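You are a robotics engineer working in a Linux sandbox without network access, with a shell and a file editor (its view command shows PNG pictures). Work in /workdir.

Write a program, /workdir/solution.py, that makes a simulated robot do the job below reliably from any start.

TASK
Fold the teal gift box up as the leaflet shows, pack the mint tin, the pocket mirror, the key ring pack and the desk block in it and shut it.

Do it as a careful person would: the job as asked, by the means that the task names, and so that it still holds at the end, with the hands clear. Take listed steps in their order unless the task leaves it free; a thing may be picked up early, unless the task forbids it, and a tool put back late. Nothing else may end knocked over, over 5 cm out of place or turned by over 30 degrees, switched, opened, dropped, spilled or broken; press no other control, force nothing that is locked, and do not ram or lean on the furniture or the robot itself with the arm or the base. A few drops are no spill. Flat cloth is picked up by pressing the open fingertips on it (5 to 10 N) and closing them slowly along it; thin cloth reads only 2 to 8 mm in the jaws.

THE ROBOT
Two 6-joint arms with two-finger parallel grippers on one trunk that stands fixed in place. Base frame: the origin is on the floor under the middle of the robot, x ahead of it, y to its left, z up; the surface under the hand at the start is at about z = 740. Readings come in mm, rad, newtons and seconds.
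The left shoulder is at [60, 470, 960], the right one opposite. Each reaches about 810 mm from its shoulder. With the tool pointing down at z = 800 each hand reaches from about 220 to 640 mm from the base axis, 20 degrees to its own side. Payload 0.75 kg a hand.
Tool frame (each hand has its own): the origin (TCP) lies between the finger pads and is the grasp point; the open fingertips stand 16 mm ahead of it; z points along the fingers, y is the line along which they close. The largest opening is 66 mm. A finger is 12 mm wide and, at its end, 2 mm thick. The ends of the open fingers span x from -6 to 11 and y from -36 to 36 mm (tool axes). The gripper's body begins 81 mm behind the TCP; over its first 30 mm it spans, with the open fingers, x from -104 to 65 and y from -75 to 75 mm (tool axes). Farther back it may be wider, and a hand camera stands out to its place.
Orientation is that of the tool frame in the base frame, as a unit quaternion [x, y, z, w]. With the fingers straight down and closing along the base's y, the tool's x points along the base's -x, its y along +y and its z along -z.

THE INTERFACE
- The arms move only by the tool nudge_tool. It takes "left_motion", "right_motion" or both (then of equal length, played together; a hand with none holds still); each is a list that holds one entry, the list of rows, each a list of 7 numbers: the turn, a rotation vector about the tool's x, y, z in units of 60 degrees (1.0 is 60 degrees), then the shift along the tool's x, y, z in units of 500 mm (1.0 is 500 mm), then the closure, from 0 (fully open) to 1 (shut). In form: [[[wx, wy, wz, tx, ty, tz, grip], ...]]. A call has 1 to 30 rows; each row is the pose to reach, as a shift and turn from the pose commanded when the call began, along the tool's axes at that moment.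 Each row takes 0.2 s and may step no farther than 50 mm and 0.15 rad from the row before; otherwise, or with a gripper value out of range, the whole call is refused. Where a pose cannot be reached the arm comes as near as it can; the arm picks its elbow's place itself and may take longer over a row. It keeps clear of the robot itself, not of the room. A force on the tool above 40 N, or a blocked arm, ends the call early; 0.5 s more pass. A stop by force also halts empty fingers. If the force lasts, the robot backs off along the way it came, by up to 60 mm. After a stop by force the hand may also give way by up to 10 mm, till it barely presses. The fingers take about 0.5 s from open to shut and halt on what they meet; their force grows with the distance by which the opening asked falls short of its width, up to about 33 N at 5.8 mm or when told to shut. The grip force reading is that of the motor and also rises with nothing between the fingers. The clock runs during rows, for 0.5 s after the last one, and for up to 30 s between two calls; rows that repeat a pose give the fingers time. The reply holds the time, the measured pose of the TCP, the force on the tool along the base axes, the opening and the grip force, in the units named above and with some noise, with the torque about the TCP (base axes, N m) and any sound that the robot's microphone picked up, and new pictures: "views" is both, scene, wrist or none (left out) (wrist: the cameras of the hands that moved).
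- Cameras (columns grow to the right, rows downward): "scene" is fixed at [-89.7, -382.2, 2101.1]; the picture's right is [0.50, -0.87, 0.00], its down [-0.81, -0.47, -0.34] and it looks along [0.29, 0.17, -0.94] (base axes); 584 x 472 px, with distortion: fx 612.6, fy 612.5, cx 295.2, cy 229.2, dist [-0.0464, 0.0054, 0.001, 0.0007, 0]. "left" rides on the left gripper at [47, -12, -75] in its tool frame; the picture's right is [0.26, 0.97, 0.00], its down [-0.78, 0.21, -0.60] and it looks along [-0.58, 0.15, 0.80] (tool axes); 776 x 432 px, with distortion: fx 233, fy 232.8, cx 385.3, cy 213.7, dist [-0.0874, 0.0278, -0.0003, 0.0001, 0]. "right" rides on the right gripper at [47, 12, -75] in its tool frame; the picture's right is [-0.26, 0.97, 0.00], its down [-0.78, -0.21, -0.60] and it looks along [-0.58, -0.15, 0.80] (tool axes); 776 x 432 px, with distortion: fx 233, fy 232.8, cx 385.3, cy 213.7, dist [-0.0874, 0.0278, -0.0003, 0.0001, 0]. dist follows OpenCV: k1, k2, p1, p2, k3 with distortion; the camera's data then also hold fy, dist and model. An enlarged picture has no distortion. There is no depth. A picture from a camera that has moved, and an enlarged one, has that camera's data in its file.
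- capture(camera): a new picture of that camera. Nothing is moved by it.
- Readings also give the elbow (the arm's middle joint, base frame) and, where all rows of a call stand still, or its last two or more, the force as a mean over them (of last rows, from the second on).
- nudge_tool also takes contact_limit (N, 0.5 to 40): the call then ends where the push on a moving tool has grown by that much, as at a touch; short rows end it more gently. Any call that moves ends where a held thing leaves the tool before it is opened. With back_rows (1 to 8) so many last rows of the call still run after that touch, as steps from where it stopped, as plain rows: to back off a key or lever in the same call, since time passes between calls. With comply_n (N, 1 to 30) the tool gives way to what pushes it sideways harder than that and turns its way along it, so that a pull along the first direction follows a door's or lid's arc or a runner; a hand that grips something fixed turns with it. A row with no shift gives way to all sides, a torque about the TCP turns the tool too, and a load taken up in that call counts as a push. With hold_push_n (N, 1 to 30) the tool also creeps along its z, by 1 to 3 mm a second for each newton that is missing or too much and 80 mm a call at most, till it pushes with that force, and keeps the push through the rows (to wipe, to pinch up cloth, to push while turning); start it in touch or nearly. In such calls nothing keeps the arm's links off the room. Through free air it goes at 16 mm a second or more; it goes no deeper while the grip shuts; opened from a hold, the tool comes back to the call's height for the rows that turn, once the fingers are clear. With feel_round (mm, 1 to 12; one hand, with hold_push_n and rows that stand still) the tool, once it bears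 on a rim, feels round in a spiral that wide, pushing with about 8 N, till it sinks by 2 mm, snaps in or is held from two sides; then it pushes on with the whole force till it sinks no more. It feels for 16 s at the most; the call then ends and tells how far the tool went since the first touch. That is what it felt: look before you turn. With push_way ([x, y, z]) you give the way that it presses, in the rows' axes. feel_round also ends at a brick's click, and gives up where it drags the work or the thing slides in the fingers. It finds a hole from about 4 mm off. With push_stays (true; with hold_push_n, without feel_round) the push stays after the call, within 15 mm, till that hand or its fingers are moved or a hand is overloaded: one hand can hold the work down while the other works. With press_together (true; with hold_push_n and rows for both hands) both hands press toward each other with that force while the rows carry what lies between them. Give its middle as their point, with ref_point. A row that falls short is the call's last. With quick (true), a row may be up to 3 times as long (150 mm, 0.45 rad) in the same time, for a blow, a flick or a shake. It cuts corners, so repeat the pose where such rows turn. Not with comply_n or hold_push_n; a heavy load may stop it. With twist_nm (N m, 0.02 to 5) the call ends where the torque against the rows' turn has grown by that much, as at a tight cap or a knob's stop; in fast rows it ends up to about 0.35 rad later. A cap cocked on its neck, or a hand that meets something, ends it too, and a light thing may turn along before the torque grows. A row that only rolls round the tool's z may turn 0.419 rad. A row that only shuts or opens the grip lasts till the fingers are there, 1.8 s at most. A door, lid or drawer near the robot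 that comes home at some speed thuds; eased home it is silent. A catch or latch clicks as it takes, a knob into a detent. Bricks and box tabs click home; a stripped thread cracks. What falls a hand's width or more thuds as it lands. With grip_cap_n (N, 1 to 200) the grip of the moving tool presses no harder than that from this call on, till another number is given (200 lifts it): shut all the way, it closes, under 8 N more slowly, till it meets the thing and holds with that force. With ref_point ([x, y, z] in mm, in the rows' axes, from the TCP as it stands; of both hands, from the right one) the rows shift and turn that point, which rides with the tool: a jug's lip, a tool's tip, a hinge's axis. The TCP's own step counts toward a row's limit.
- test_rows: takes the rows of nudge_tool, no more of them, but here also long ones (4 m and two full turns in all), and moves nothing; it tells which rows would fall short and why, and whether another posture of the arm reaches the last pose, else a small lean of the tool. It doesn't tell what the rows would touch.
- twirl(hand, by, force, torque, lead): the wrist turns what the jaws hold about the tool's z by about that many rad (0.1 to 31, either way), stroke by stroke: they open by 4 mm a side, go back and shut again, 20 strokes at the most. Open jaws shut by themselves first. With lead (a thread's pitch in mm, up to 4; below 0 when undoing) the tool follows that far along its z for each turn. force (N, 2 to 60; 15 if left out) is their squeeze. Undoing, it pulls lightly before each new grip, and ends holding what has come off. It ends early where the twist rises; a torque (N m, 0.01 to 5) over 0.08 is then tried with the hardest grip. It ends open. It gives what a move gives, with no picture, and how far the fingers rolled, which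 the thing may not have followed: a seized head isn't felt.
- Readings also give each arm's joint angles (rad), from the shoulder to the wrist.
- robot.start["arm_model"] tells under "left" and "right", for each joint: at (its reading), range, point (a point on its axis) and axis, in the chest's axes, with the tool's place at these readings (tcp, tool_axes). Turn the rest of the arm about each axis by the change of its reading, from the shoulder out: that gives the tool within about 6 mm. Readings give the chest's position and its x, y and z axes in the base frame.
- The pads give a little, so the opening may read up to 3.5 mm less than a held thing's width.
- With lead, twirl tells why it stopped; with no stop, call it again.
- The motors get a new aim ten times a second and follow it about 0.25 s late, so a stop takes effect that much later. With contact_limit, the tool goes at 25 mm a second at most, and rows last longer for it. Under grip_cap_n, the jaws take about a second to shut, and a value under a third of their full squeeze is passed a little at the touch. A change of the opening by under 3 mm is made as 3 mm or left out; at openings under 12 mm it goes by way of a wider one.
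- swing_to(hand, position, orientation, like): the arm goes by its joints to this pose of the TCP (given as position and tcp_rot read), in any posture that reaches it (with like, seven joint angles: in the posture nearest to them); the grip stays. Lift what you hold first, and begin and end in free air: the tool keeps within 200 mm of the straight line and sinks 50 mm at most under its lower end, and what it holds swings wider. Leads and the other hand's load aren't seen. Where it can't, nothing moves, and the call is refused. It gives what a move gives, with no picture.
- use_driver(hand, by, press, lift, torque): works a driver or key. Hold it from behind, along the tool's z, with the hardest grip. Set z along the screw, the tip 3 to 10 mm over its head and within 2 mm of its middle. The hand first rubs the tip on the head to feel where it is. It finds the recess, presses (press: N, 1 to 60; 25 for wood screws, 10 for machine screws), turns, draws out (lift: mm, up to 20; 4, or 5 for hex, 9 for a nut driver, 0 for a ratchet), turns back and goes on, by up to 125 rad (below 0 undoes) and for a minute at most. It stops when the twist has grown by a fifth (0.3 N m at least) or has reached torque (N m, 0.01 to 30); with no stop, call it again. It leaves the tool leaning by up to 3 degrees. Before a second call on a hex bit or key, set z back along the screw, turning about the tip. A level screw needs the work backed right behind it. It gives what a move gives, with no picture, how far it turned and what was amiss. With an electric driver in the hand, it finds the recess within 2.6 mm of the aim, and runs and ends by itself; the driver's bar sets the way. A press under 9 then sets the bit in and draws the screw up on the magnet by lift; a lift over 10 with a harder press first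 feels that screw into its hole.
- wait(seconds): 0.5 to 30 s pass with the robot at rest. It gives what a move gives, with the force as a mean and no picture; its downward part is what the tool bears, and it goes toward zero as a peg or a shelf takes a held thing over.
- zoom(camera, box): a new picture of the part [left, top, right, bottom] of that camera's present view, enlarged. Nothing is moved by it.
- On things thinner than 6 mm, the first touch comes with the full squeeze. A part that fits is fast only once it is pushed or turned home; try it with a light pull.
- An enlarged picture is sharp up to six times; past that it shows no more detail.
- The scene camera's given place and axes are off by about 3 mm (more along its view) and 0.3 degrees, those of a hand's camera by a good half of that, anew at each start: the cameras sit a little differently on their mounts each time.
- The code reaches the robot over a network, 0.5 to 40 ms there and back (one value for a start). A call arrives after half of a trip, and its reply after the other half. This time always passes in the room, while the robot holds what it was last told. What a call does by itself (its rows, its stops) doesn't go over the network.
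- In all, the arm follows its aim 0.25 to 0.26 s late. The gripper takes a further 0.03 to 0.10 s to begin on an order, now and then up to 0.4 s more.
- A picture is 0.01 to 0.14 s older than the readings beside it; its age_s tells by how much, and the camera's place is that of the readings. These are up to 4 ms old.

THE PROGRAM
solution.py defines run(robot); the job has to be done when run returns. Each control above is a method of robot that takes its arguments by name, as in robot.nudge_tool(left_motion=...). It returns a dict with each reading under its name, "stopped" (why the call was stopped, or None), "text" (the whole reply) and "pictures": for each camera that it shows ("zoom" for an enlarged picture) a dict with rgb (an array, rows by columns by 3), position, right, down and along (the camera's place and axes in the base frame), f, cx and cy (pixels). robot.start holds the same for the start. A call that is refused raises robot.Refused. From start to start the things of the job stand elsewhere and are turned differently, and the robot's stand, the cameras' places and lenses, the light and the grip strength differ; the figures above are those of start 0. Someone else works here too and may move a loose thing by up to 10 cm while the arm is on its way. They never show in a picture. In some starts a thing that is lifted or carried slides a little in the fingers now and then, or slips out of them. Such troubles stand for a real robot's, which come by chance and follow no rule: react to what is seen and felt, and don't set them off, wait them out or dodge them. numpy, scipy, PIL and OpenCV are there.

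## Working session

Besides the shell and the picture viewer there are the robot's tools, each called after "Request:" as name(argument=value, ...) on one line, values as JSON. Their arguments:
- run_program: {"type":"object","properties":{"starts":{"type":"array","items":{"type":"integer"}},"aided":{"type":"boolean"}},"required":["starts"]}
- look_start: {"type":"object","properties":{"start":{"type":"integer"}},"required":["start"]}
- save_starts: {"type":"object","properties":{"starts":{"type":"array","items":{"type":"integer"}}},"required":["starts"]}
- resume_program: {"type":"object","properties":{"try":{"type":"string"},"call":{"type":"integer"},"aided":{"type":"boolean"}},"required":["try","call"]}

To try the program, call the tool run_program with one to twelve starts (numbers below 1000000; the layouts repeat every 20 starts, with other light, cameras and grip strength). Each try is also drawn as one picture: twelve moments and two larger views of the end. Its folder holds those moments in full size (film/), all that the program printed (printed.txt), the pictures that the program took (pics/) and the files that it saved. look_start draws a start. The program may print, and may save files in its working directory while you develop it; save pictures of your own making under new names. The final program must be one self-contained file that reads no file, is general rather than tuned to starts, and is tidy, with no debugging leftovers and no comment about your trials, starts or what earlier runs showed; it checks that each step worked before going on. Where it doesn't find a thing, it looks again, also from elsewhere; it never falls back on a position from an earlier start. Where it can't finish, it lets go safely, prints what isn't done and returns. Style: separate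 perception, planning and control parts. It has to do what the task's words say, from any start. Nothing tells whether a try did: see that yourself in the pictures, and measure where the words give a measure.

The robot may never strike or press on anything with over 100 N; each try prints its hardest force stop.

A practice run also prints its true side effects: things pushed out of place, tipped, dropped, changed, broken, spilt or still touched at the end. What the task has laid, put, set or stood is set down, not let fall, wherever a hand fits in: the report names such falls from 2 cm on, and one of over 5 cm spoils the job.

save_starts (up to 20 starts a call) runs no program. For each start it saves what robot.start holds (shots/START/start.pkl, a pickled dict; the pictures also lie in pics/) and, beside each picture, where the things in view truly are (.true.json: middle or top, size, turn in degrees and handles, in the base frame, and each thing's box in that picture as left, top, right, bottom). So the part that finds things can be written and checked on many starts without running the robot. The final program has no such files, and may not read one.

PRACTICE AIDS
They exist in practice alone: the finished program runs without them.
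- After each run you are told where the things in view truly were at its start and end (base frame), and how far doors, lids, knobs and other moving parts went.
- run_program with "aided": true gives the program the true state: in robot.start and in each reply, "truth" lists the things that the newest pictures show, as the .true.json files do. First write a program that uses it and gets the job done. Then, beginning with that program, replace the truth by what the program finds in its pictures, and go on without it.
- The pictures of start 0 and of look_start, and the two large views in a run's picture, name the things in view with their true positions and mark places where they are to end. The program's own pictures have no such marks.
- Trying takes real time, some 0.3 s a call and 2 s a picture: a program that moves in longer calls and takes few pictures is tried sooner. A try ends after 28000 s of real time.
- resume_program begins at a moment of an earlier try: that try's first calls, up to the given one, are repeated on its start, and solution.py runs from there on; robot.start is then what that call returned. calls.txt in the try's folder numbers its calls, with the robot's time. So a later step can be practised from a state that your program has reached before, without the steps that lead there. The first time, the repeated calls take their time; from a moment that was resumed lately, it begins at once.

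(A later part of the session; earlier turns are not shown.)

```bash
cd /workdir; ls; wc -l src/*.py dev/*.py
```

```text
dev
pics
runs
shots
solution.py
src
start0
    97 src/10_geometry.py
   108 src/20_box.py
   277 src/30_perception.py
   147 src/35_items.py
   522 src/40_planning.py
   289 src/50_control.py
   596 src/60_job.py
    60 dev/dry.py
    13 dev/e1.py
    19 dev/e10.py
    21 dev/e11.py
    31 dev/e12.py
    34 dev/e13.py
    34 dev/e14.py
    11 dev/e15.py
    17 dev/e2.py
    16 dev/e3.py
    11 dev/e4.py
    30 dev/e5.py
    17 dev/e6.py
    33 dev/e7.py
    23 dev/e8.py
    21 dev/e9.py
    11 dev/ed.py
   131 dev/harness.py
     7 dev/ik.py
   123 dev/lib0.py
    70 dev/lib1.py
    70 dev/lib2.py
    13 dev/mont.py
    19 dev/p0.py
    12 dev/s1.py
   118 dev/s2.py
     9 dev/s3.py
    13 dev/t1.py
    30 dev/t2.py
    12 dev/t3.py
    20 dev/t4.py
    13 dev/top.py
    66 dev/vis0.py
    66 dev/vis1.py
    35 dev/x1.py
  3265 total
```

```bash
cd /workdir; cat src/60_job.py
```

```text
# ============================================================================
# The job
# ============================================================================

class GiveUp(Exception):
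    """A step could not be done."""


def attempts(count, complaint):
    yield from range(count)
    raise GiveUp(complaint)


# Where the box has to stand (x, y, yaw) so that the hands reach each part of the work.
FAR_SIDE = table_pose(340, -218, 178)
NEAR_SIDE = table_pose(388, -218, 174)
EARS = table_pose(370, -212, 180)
FRONT_WALL = table_pose(330, -205, 180)
LOCKING = table_pose(355, -140, 180)
NEAR_WING = table_pose(405, -140, 180)
PACKING = table_pose(328, -124, 190)

DOUBLED = {'front wall': 90.0, 'wall top': 58.0, 'inner wall': 121.0,
           'left front ear': 90.0, 'right front ear': 90.0}


class Job:
    def __init__(self, robot):
        self.rig = Rig(robot)
        self.hands = self.rig.hands
        self.scene = View(robot.start['pictures']['scene'], camera_pose(robot.start['pictures']['scene']))
        self.scene_error = np.eye(4)
        self.box = Box(table_pose(350, -170, 175))
        self.sights = {}

    def steps(self):
        return [('finding the blank', self.find_blank),
                ('folding the far side', self.fold_far_side),
                ('folding the near side', self.fold_near_side),
                ('folding the ears', self.fold_ears),
                ('raising the front wall', self.raise_front),
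                ('locking the front wall', self.lock_front),
                ('creasing the wings and the flap', self.crease_lid_flaps),
                ('raising the back wall', self.raise_back),
                ('packing the items', self.pack),
                ('shutting the lid', self.shut)]

    # ---- seeing ----

    def scene_view(self, margin=60):
        """The scene camera's picture, enlarged about the box."""
        frames = self.box.panel_frames()
        corners = np.vstack([apply(frames[name], panel.outline) for name, panel in PANELS.items()])
        pixels = self.scene.pixels(np.vstack([corners + margin * way for way in (X, -X, Y, -Y)]))
        size = np.array(self.scene.evidence.shape[::-1], float)
        low, high = np.clip([pixels.min(0), pixels.max(0)], 0, size)
        half = size / 2 * max(((high - low) / size).max(), 0.2)
        middle = np.clip((low + high) / 2, half, size - half)
        picture = self.rig.scene_picture([*(middle - half), *(middle + half)])
        return View(picture, self.scene_error @ camera_pose(picture))

    def hand_view(self, side):
        picture, mount = self.rig.hand_picture(side)
        hand = self.hands[side]
        return View(picture, hand.tool @ mount @ hand.mount, (1.5, 0.4))

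    def look(self, side, *searches):
        """Find the box and its folds, as they lie to the given hand."""
        views = [self.hand_view(side), self.scene_view()]
        fit = track(self.box, views, searches)
        if fit.matches[0] < 30:
            self.search(self.scene_view(margin=600), 70, searches)
            raise Stopped('the box is not where it was')
        error = views[0].eye @ inv(fit.eyes[0])
        below = np.r_[self.hands[side].tool[:2, 3], TABLE]
        level = shifted(about(below, turn(UP, heading(error[:3, 0]))), (apply(error, below) - below) * [1, 1, 0])
        self.box = Box(level @ fit.box.frame, fit.box.angles)

    def search(self, view, least, searches=()):
        """Look for the box all over the table; tell whether so many points of it were seen."""
        unknown = [name for options in searches for name in options[0]]
        guess = Box(locate(self.box, [view], unknown, reach=280, swing=60), self.box.angles)
        fit = track(guess, [view], searches)
        if fit.matches[0] >= least:
            self.box = fit.box
        return fit.matches[0] >= least

    # ---- moving ----

    def choose(self, side, options, steps_of):
        """Of several ways to do a thing, the reachable one that turns the wrist least."""
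        hand, best = self.hands[side], None
        for option in options:
            steps = steps_of(option)
            joints, cost = hand.chain.posture(steps[0].tool), 0.0
            for step in steps:
                if joints is not None:
                    joints = hand.chain.inverse(step.tool, joints)
                if joints is not None:
                    cost = max(cost, abs(joints[5]) + 0.3 * abs(joints[5] - hand.aim[5]))
            if joints is not None and (best is None or cost < best[0]):
                best = cost, option
        if best is None:
            raise Stopped(f'the {side} hand cannot reach its work')
        return best[1]

    def withdraw(self, side):
        """Let go after a stop and rise clear of the work."""
        hand = self.hands[side]
        start = hand.tool
        if start[2, 3] < TABLE + 85:
            opening = MAX_OPENING if hand.width > 1 else 0
            for step in (Step(shifted(start, 5 * UP), opening, rows=6),
                         Step(shifted(start, 45 * UP - 45 * start[:3, 2]))):
                with contextlib.suppress(Stopped):
                    self.rig.move(**{side: [step]})
        self.rig.anchor(side)

    @contextlib.contextmanager
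    def guard(self, *sides):
        """If a motion is stopped, take these hands off the work and go on after the block."""
        try:
            yield
        except Stopped:
            for side in sides:
                self.withdraw(side)

    def park(self, side):
        if gap(self.hands[side].tool, parking_pose(side))[0] > 40:
            self.rig.travel(side, parking_pose(side))

    def stands_at(self, station, leeway=16):
        shift, swing = gap(self.box.frame, station)
        return shift < leeway and swing < leeway / 220

    def bring_to(self, station):
        if self.stands_at(station):
            return
        if self.box.angles['left side'] < 70:
            self.drag(station)
        else:
            self.carry(station)
        self.box.frame = station

    def drag(self, goal):
        """Press both ends of the blank and slide it to a pose."""
        plans = {'left': Slide('left', self.box.frame, goal, (0, -172)),
                 'right': Slide('right', self.box.frame, goal, (-65, 178))}
        for side, plan in plans.items():
            self.rig.travel(side, plan.above().tool, 0)
        self.rig.move(**{side: plan.touch() for side, plan in plans.items()})
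        before = {side: self.hands[side].tool for side in plans}
        self.rig.move(pace=18, **{side: plan.draw() for side, plan in plans.items()})
        for side, plan in plans.items():
            plan.make_up((self.hands[side].tool - before[side])[:3, 3])
        self.rig.move(pace=18, **{side: plan.finish() for side, plan in plans.items()})
        self.park('left')

    def carry(self, goal):
        """Shift and turn the box by a standing side, which is the far one if the hand reaches it."""
        def plan_for(sign):
            return Carry(self.box, wall, goal, sign)

        too_far = norm((self.box.crease('left side')[0] - SHOULDERS['right'])[:2]) > 580
        wall = 'right side' if too_far and self.box.angles['right side'] > 70 else 'left side'
        sign = self.choose('right', (1, -1), lambda sign: plan_for(sign).take() + plan_for(sign).draw())
        self.rig.travel('right', Carry.over(plan_for(sign).grasp), 44, height=90)
        self.look('right')
        plan = plan_for(sign)
        self.rig.move(right=[Step(plan.over(plan.grasp))] + plan.take(), grip_cap_n=20)
        self.rig.move(pace=16, right=plan.draw())
        self.rig.move(right=plan.leave())

    # ---- the blank ----

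    def find_blank(self):
        """Find the flat blank, and learn from it how far off the arms' readings are."""
        view = self.scene
        for _ in attempts(3, 'the blank is not found'):
            if self.search(view, 150):
                break
            for side in self.hands:
                self.park(side)
            view = self.scene_view(margin=600)
        sightings = []
        for side, other in (('right', 'left'), ('left', 'right')):
            self.park(other)
            self.learn_arm(side, sightings)

    def learn_arm(self, side, sightings):
        hand, seen = self.hands[side], 0
        for _ in attempts(2, f'the {side} camera does not see the blank'):
            for goal in calibration_poses(side, self.box):
                with self.guard(side):
                    self.rig.travel(side, goal, MAX_OPENING, height=0)
                    seen += self.add_sighting(hand, sightings)
            if seen >= 4:
                return

    def add_sighting(self, hand, sightings):
        self.box = track(self.box, [self.scene_view()], []).box
        picture, mount = self.rig.hand_picture(hand.side)
        found = sight_blank(self.box, View(picture, hand.tool @ mount @ hand.mount, (15, 4)))
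        if found is None:
            return False
        sightings.append(Sighting(hand.side, hand.joints, mount, inv(self.scene_error) @ found[0], found[1]))
        chains = {side: arm.chain for side, arm in self.hands.items()}
        arms, scene_error = calibrate(chains, sightings, self.box.point(0, 90))
        for side, arm in self.hands.items():
            arm.offsets, arm.mount = arms[side]
        self.box.frame = scene_error @ inv(self.scene_error) @ self.box.frame
        self.scene_error = scene_error
        return True

    # ---- flaps ----

    def fold_flap(self, names, goal, station, searches, along=0.0, roll=48):
        """Fold a flap up from the table stroke by stroke, until it stays at the goal angle."""
        def stroke_for(sign):
            return FlapStroke(self.box, names, along, sign)

        deepest, creased = overfold(goal + 7), False
        for _ in attempts(14, f'the {names[-1]} does not come up'):
            with self.guard('right', 'left'):
                self.bring_to(station)
                sign = self.choose('right', (1, -1), lambda sign: [
                    stroke_for(sign).step(2, part, CARD) for part in (0, 25, roll)])
                self.rig.travel('right', stroke_for(sign).above(75).tool, MAX_OPENING, height=90)
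                self.look('right', *searches if creased else ())
                stroke = stroke_for(sign)
                if stroke.angle >= goal:
                    return
                if not self.stands_at(station, 24):
                    continue
                if stroke.angle < 22:
                    creased |= self.pry(stroke, creased)
                elif stroke.angle < 68:
                    self.pinch_and_roll(stroke, roll, 6 * (len(names) - 1))
                    roll = min(roll + 4, 48)
                else:
                    self.fold_over(stroke, deepest)
                    deepest = min(deepest + 4, 168)

    def approach_flap(self, stroke):
        self.rig.move(right=[stroke.above(60), stroke.above(6), stroke.above(6)])
        self.rig.trim('right')

    def pry(self, stroke, creased):
        """Lift a flap by its edge, gently while it has no crease; tell whether it has one now."""
        self.approach_flap(stroke)
        self.rig.move(right=stroke.take_edge() + stroke.lift(stroke.LEVEL, 3, 2), grip_cap_n=10)
        if creased:
            stages = (3, 20, 3, 17, 0), (20, 47, 2, 20, 6)
        else:
            stages = (3, 10, 1.5, 17, 3), (10, 17, 1, 18, 3), (17, 47, 1.2, 19, 6)
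        for start, end, per_row, squeeze, pause in stages:
            self.rig.move(right=stroke.lift(start, end, per_row), pace=45, grip_cap_n=squeeze)
            if stroke.angle < 10 and self.hands['right'].squeeze < 3:
                break
            if pause:
                self.rig.wait(pause)
        self.rig.move(right=stroke.let_down(end), pace=45)
        return end > 17

    def pinch_and_roll(self, stroke, roll, slack):
        self.approach_flap(stroke)
        self.rig.move(right=stroke.pinch(26), grip_cap_n=200)
        self.rig.move(right=stroke.roll_over(roll), pace=45)
        self.rig.wait(8)
        self.rig.move(right=stroke.roll_back(roll, springback(90 + roll) - 88 - slack), pace=45)

    def fold_over(self, stroke, angle):
        self.rig.move(right=[stroke.astride(70), stroke.astride(56, rows=2)])
        self.rig.trim('right')
        self.rig.move(right=stroke.fold_over(angle), pace=45, grip_cap_n=200)
        self.rig.wait(8)
        self.rig.move(right=stroke.come_back(angle), pace=45)

    def fold_side(self, hand, station, along):
        ears = [{f'{hand} {end} ear': float(angle) for end in ('front', 'back')} for angle in range(-50, 3, 2)]
        self.fold_flap([hand + ' side'], 86, station, [angles_of(hand + ' side', 0, 104), ears], along)

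    def fold_far_side(self):
        self.fold_side('left', FAR_SIDE, 0)

    def fold_near_side(self):
        self.fold_side('right', NEAR_SIDE, -65)

    def fold_ears(self):
        for name, goal in (('right front ear', 79), ('left front ear', 79),
                           ('left back ear', 62), ('right back ear', 62)):
            self.fold_ear(name, goal)

    def fold_ear(self, name, goal):
        def stroke_for(sign):
            return EarStroke(self.box, name, sign)

        strokes = 0
        for _ in attempts(9, f'the {name} does not fold in'):
            with self.guard('right'):
                self.bring_to(EARS)
                sign = self.choose('right', (1, -1), lambda sign: stroke_for(sign).swing_in())
                stroke = stroke_for(sign)
                self.rig.travel('right', stroke.step(stroke.start, 75).tool, MAX_OPENING, height=90)
                self.look('right', angles_of(name, -60, 110))
                if self.box.angles[name] >= goal - 5 * max(strokes - 2, 0):
                    return
                stroke = stroke_for(sign)
                self.rig.move(right=[stroke.step(stroke.start, 65)] * 2)
                self.rig.move(right=stroke.swing_in(), grip_cap_n=15)
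                self.rig.wait(4)
                self.rig.move(right=stroke.swing_back())
                self.box.angles[name] = springback(stroke.end)
                strokes += 1

    # ---- the front wall ----

    def look_at_front(self, side):
        shapes = [(11, 56), (29, 72), (45, 75), (84, 95)]
        self.look(side, [{'front wall': float(angle), 'wall top': top, 'inner wall': inner}
                         for angle in range(0, 93, 3) for top, inner in shapes],
                  angles_of('left side', 72, 96), angles_of('right side', 72, 96))

    def get_under_front(self, station, along):
        """Hold the base with the right hand and bring the left one down before the front wall."""
        self.bring_to(station)
        self.rig.travel('right', hold_from_behind(self.box).above().tool, 0, height=90)
        self.look_at_front('right')
        hold = hold_from_behind(self.box)
        self.rig.move(right=[hold.above()] + hold.take())
        self.rig.travel('left', FrontWall(self.box, along).entry(90).tool, MAX_OPENING)
        self.look_at_front('left')
        plan = FrontWall(self.box, along)
        self.rig.move(left=[plan.entry(70), plan.entry(8), plan.entry(8)], grip_cap_n=200)
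        self.rig.trim('left')
        return hold, plan

    def work_front(self, hold, steps, **options):
        """The left hand works while the right one braces the base against it."""
        braces = [hold.press(-0.5 * step.wrench[:3] * [1, 1, 0]) for step in steps]
        self.rig.move(left=steps, right=braces, **options)

    def raise_front(self):
        """Crease the inner wall, then the front wall, so that both stay part way up."""
        search = [{'wall top': 0.15 * angle, 'inner wall': 0.85 * angle} for angle in range(0, 111, 2)]
        self.fold_flap(['wall top', 'inner wall'], 58, EARS, [search], roll=34)
        for _ in attempts(4, 'the front wall does not come up'):
            with self.guard('left', 'right'):
                hold, plan = self.get_under_front(FRONT_WALL, 0)
                self.work_front(hold, plan.scoop() + plan.raise_wall())
                self.rig.wait(6)
                self.work_front(hold, plan.lower_wall())
                self.rig.move(right=hold.leave())
                self.look_at_front('left')
            self.park('left')
            if self.box.angles['front wall'] > 30:
                return

    def lock_front(self):
        """Roll the inner wall over the ears and press its tabs home."""
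        left = self.hands['left']
        for _ in attempts(6, 'the tabs of the front wall do not click'):
            with self.guard('right', 'left'):
                hold, plan = self.get_under_front(LOCKING, 70)
                self.work_front(hold, plan.scoop() + plan.raise_wall())
                self.work_front(hold, plan.roll_over())
                self.work_front(hold, plan.squeeze(24, 6) + plan.squeeze(24, 6)[:1], grip_cap_n=12)
                if left.width < 12:
                    self.rig.move(right=hold.leave())
                    self.press_tabs(plan)
                    hold = hold_from_behind(self.box)
                    self.rig.travel('right', hold.above().tool, height=110)
                    self.rig.move(right=hold.take())
                self.rig.move(left=plan.leave())
                self.rig.move(right=hold.leave())
                self.look_at_front('left')
                if self.box.angles['front wall'] > 82:
                    break
            self.park('left')
        self.park('left')

    def feel_ridge(self):
        """Set the right fingertips on top of the doubled front wall; tell whether they stay there."""
        right = self.hands['right']
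        self.look('right')
        ridge = press_ridge(self.box, 14)
        self.rig.move(right=[ridge.above(7, rows=3)] * 2)
        self.rig.trim('right')
        self.rig.move(right=[ridge.press(rows=4)] * 2)
        return (right.tool - right.aimed_tool)[2, 3] > -5

    def press_tabs(self, plan):
        """The left hand pinches both walls at one end; the right one presses the other end down."""
        self.box.angles.update(DOUBLED)
        self.rig.travel('right', press_ridge(self.box, 0).above(44).tool, 0, height=110)
        clicks = self.rig.clicks
        for _ in range(3):
            if self.feel_ridge():
                self.rig.move(right=[press_ridge(self.box, force).press(rows=3) for force in (24, 32, 38, 38)])
                for height, force, pause in ((18, 20, 0), (10, 28, 4), (8, 32, 8)):
                    self.rig.move(left=plan.squeeze(height, force))
                    if self.rig.clicks > clicks:
                        break
                    if pause:
                        self.rig.wait(pause)
            ridge = press_ridge(self.box, 0)
            self.rig.move(right=[ridge.above(5, rows=5), ridge.above(44)])
            if self.rig.clicks > clicks:
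                return
            self.rig.move(left=plan.squeeze(24, 6))

    # ---- the back wall and the lid ----

    def crease_lid_flaps(self):
        """The wings must stand square to enter the box; the flap stays wider, so that it grips."""
        for name, goal, station, along in (('left lid wing', 88, LOCKING, 20),
                                           ('right lid wing', 88, NEAR_WING, -28),
                                           ('lid flap', 72, NEAR_WING, -12)):
            self.fold_flap([name], goal, station, [angles_of(name, 0, 108)], along)

    def look_at_lid(self, side):
        self.look(side, [{'back wall': float(wall), 'lid': float(total - wall)}
                         for total in range(0, 185, 4)
                         for wall in (min(share * total, 89) for share in (0.45, 0.58, 0.72))])

    def raise_back(self):
        """With the left hand on the base: clear the back ears out of the way, then raise the back wall."""
        for _ in attempts(5, 'the back wall does not come up'):
            with self.guard('right', 'left'):
                self.bring_to(PACKING)
                self.rig.travel('right', shifted(hold_from_behind(self.box).above().tool,
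                                                 120 * self.box.direction(Y) + 60 * UP), 0, height=90)
                self.rig.travel('left', hold_from_front(self.box).above().tool, 0)
                self.look_at_lid('left')
                hold = hold_from_front(self.box)
                self.rig.move(left=[hold.above()] + hold.take())
                if self.box.lid_angle < 8:
                    for name in ('right back ear', 'left back ear'):
                        self.push_ear(name)
                    self.lift_lid()
                self.raise_lid()
                self.rig.move(left=hold.leave())
                self.look_at_lid('left')
                if self.box.lid_angle > 32:
                    return

    def push_ear(self, name):
        for pushes in range(3):
            sign = self.choose('right', (1, -1), lambda sign: EarPush(self.box, name, sign).push())
            plan = EarPush(self.box, name, sign)
            self.rig.travel('right', plan.step(min(plan.start, 50), 70).tool, 0, height=90)
            self.look('right', angles_of(name, 30, 116))
            if self.box.angles[name] > 88 or pushes == 2:
                return
            plan = EarPush(self.box, name, sign)
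            self.rig.move(right=[plan.step(plan.start, 70)] + plan.push())
            self.rig.trim('right')
            self.rig.wait(5)
            self.rig.move(right=plan.leave())

    def lift_lid(self):
        sign = self.choose('right', (1, -1), lambda sign: LidLift(self.box, sign).up())
        self.rig.travel('right', Carry.over(LidLift(self.box, sign).flap.grasp), 44, height=90)
        self.look('right')
        plan = LidLift(self.box, sign)
        self.rig.move(right=[Step(Carry.over(plan.flap.grasp))] + plan.flap.take(), grip_cap_n=20)
        self.rig.move(right=plan.up())
        self.rig.wait(5)
        self.rig.move(right=plan.down())
        self.look_at_lid('right')
        if self.box.lid_angle < 8:
            raise Stopped('the lid has sunk back')

    def get_behind_lid(self, sweep_for, end):
        sign = self.choose('right', (1, -1), lambda sign: sweep_for(self.box, sign).sweep(
            self.box.lid_angle, end, stride=15))
        plan = sweep_for(self.box, sign)
        self.rig.travel('right', plan.entry(plan.first).tool, 0, height=150 + 0.9 * plan.first)
        self.rig.move(right=plan.enter())
        return plan

    def raise_lid(self):
        plan = self.get_behind_lid(raising_sweep, 115)
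        self.rig.move(right=plan.sweep(plan.first, 115))
        self.rig.wait(6)
        self.rig.move(right=plan.sweep(115, 48, 3, stride=8) + [plan.at(44, 30), plan.entry(40)])

    # ---- packing ----

    def survey_items(self, again):
        views = []
        for goal in survey_poses(again):
            self.rig.travel('left', goal, MAX_OPENING)
            views.append(self.hand_view('left'))
        self.sights = find_items(views + self.views_into_box(), (400, 90), 290)

    def views_into_box(self):
        self.rig.travel('left', overlooking_pose(self.box), MAX_OPENING)
        return [self.hand_view('left')]

    def is_packed(self, name, views):
        sight = item_candidates(views, name, self.box.point(*ITEMS[name].slot), 14, 1.0)[0]
        return sight.score > CLEARLY_SEEN

    def pack(self):
        for name in ITEMS:
            for number in attempts(6, f'the {name} is not in the box'):
                with self.guard('left'):
                    if number or name not in self.sights:
                        self.survey_items(number > 0 and number % 2 == 0)
                    self.transfer(name)
                    if self.is_packed(name, self.views_into_box()):
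                        break

    def transfer(self, name):
        def plan_for(way):
            return Transfer(self.box, name, self.sights[name], *way)

        def key_steps(way):
            plan = plan_for(way)
            return [plan.hover()] + plan.take()[:1]

        left, item = self.hands['left'], ITEMS[name]
        lean = 28 if item.slot[1] > 0 else 16
        way = self.choose('left', [(spin, lean) for spin in range(0, 360, item.spin)], key_steps)
        self.rig.travel('left', plan_for(way).hover().tool, MAX_OPENING, height=100)
        self.sights[name] = find_item_near(self.hand_view('left'), name, self.sights[name])
        if self.sights[name].score < CLEARLY_SEEN:
            raise Stopped(f'the {name} is not where it was')
        plan = plan_for(way)
        self.rig.move(left=plan.descend())
        self.rig.trim('left')
        self.rig.move(left=plan.take(), grip_cap_n=9)
        if abs(left.width - item.width + 1) > 5:
            raise Stopped(f'the {name} is not in the fingers')
        self.rig.move(left=plan.lift(), loaded=True)
        self.rig.travel('left', plan.over_slot().tool, height=0, loaded=True)
        self.rig.move(left=plan.lower(), loaded=True)
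        self.rig.trim('left')
        self.rig.move(left=plan.set_down())
        self.rig.move(left=plan.leave())

    # ---- shutting ----

    def shut(self):
        for _ in attempts(6, 'the lid does not stay shut'):
            with self.guard('left', 'right'):
                self.rig.travel('left', FrontWall(self.box).backstop(70, 8).tool, 0)
                self.look_at_lid('left')
                if self.box.lid_angle > 174:
                    break
                self.sweep_shut()
                self.park('right')
                self.rig.wait(5)
        self.park('left')

    def sweep_shut(self):
        front = FrontWall(self.box)
        self.rig.move(left=[front.backstop(70, 8), front.backstop(0, 8), front.backstop(0, 8)])
        self.rig.trim('left')
        self.rig.move(left=[front.backstop()] * 2)
        lid = self.get_behind_lid(shutting_sweep, 180)
        try:
            self.rig.move(right=lid.sweep(lid.first, 163))
            self.rig.move(left=front.tuck())
            self.rig.move(right=[lid.at(168, rows=3), lid.at(172, rows=3)], left=front.guide_down())
            self.rig.move(left=front.back_to_wall())
            self.rig.move(right=lid.sweep(172, 178))
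            self.rig.move(right=[lid.at(180, 0, force, rows=4) for force in (10, 10, 24, 24)])
            self.rig.wait(3)
            self.rig.move(right=[lid.at(180, 3, 0, rows=4), lid.at(180, 20, 0, rows=4), lid.at(180, 60, 0)])
        except Stopped:
            self.rig.move(right=lid.sweep(lid.reached(self.hands['right'].tool), 95, 6, stride=8))
            raise
        self.rig.move(left=[front.backstop(0, 8), front.backstop(80, 8)])

    def let_go(self):
        for side in self.hands:
            with contextlib.suppress(Stopped, self.rig.robot.Refused):
                self.withdraw(side)
                self.park(side)


def run(robot):
    job = Job(robot)
    steps = job.steps()
    for number, (_, step) in enumerate(steps):
        try:
            step()
        except (GiveUp, Stopped, robot.Refused) as reason:
            job.let_go()
            print(f'Stopped: {reason}. Not done:', ', '.join(name for name, _ in steps[number:]))
            return
    print('The box is folded, packed and shut.')
```

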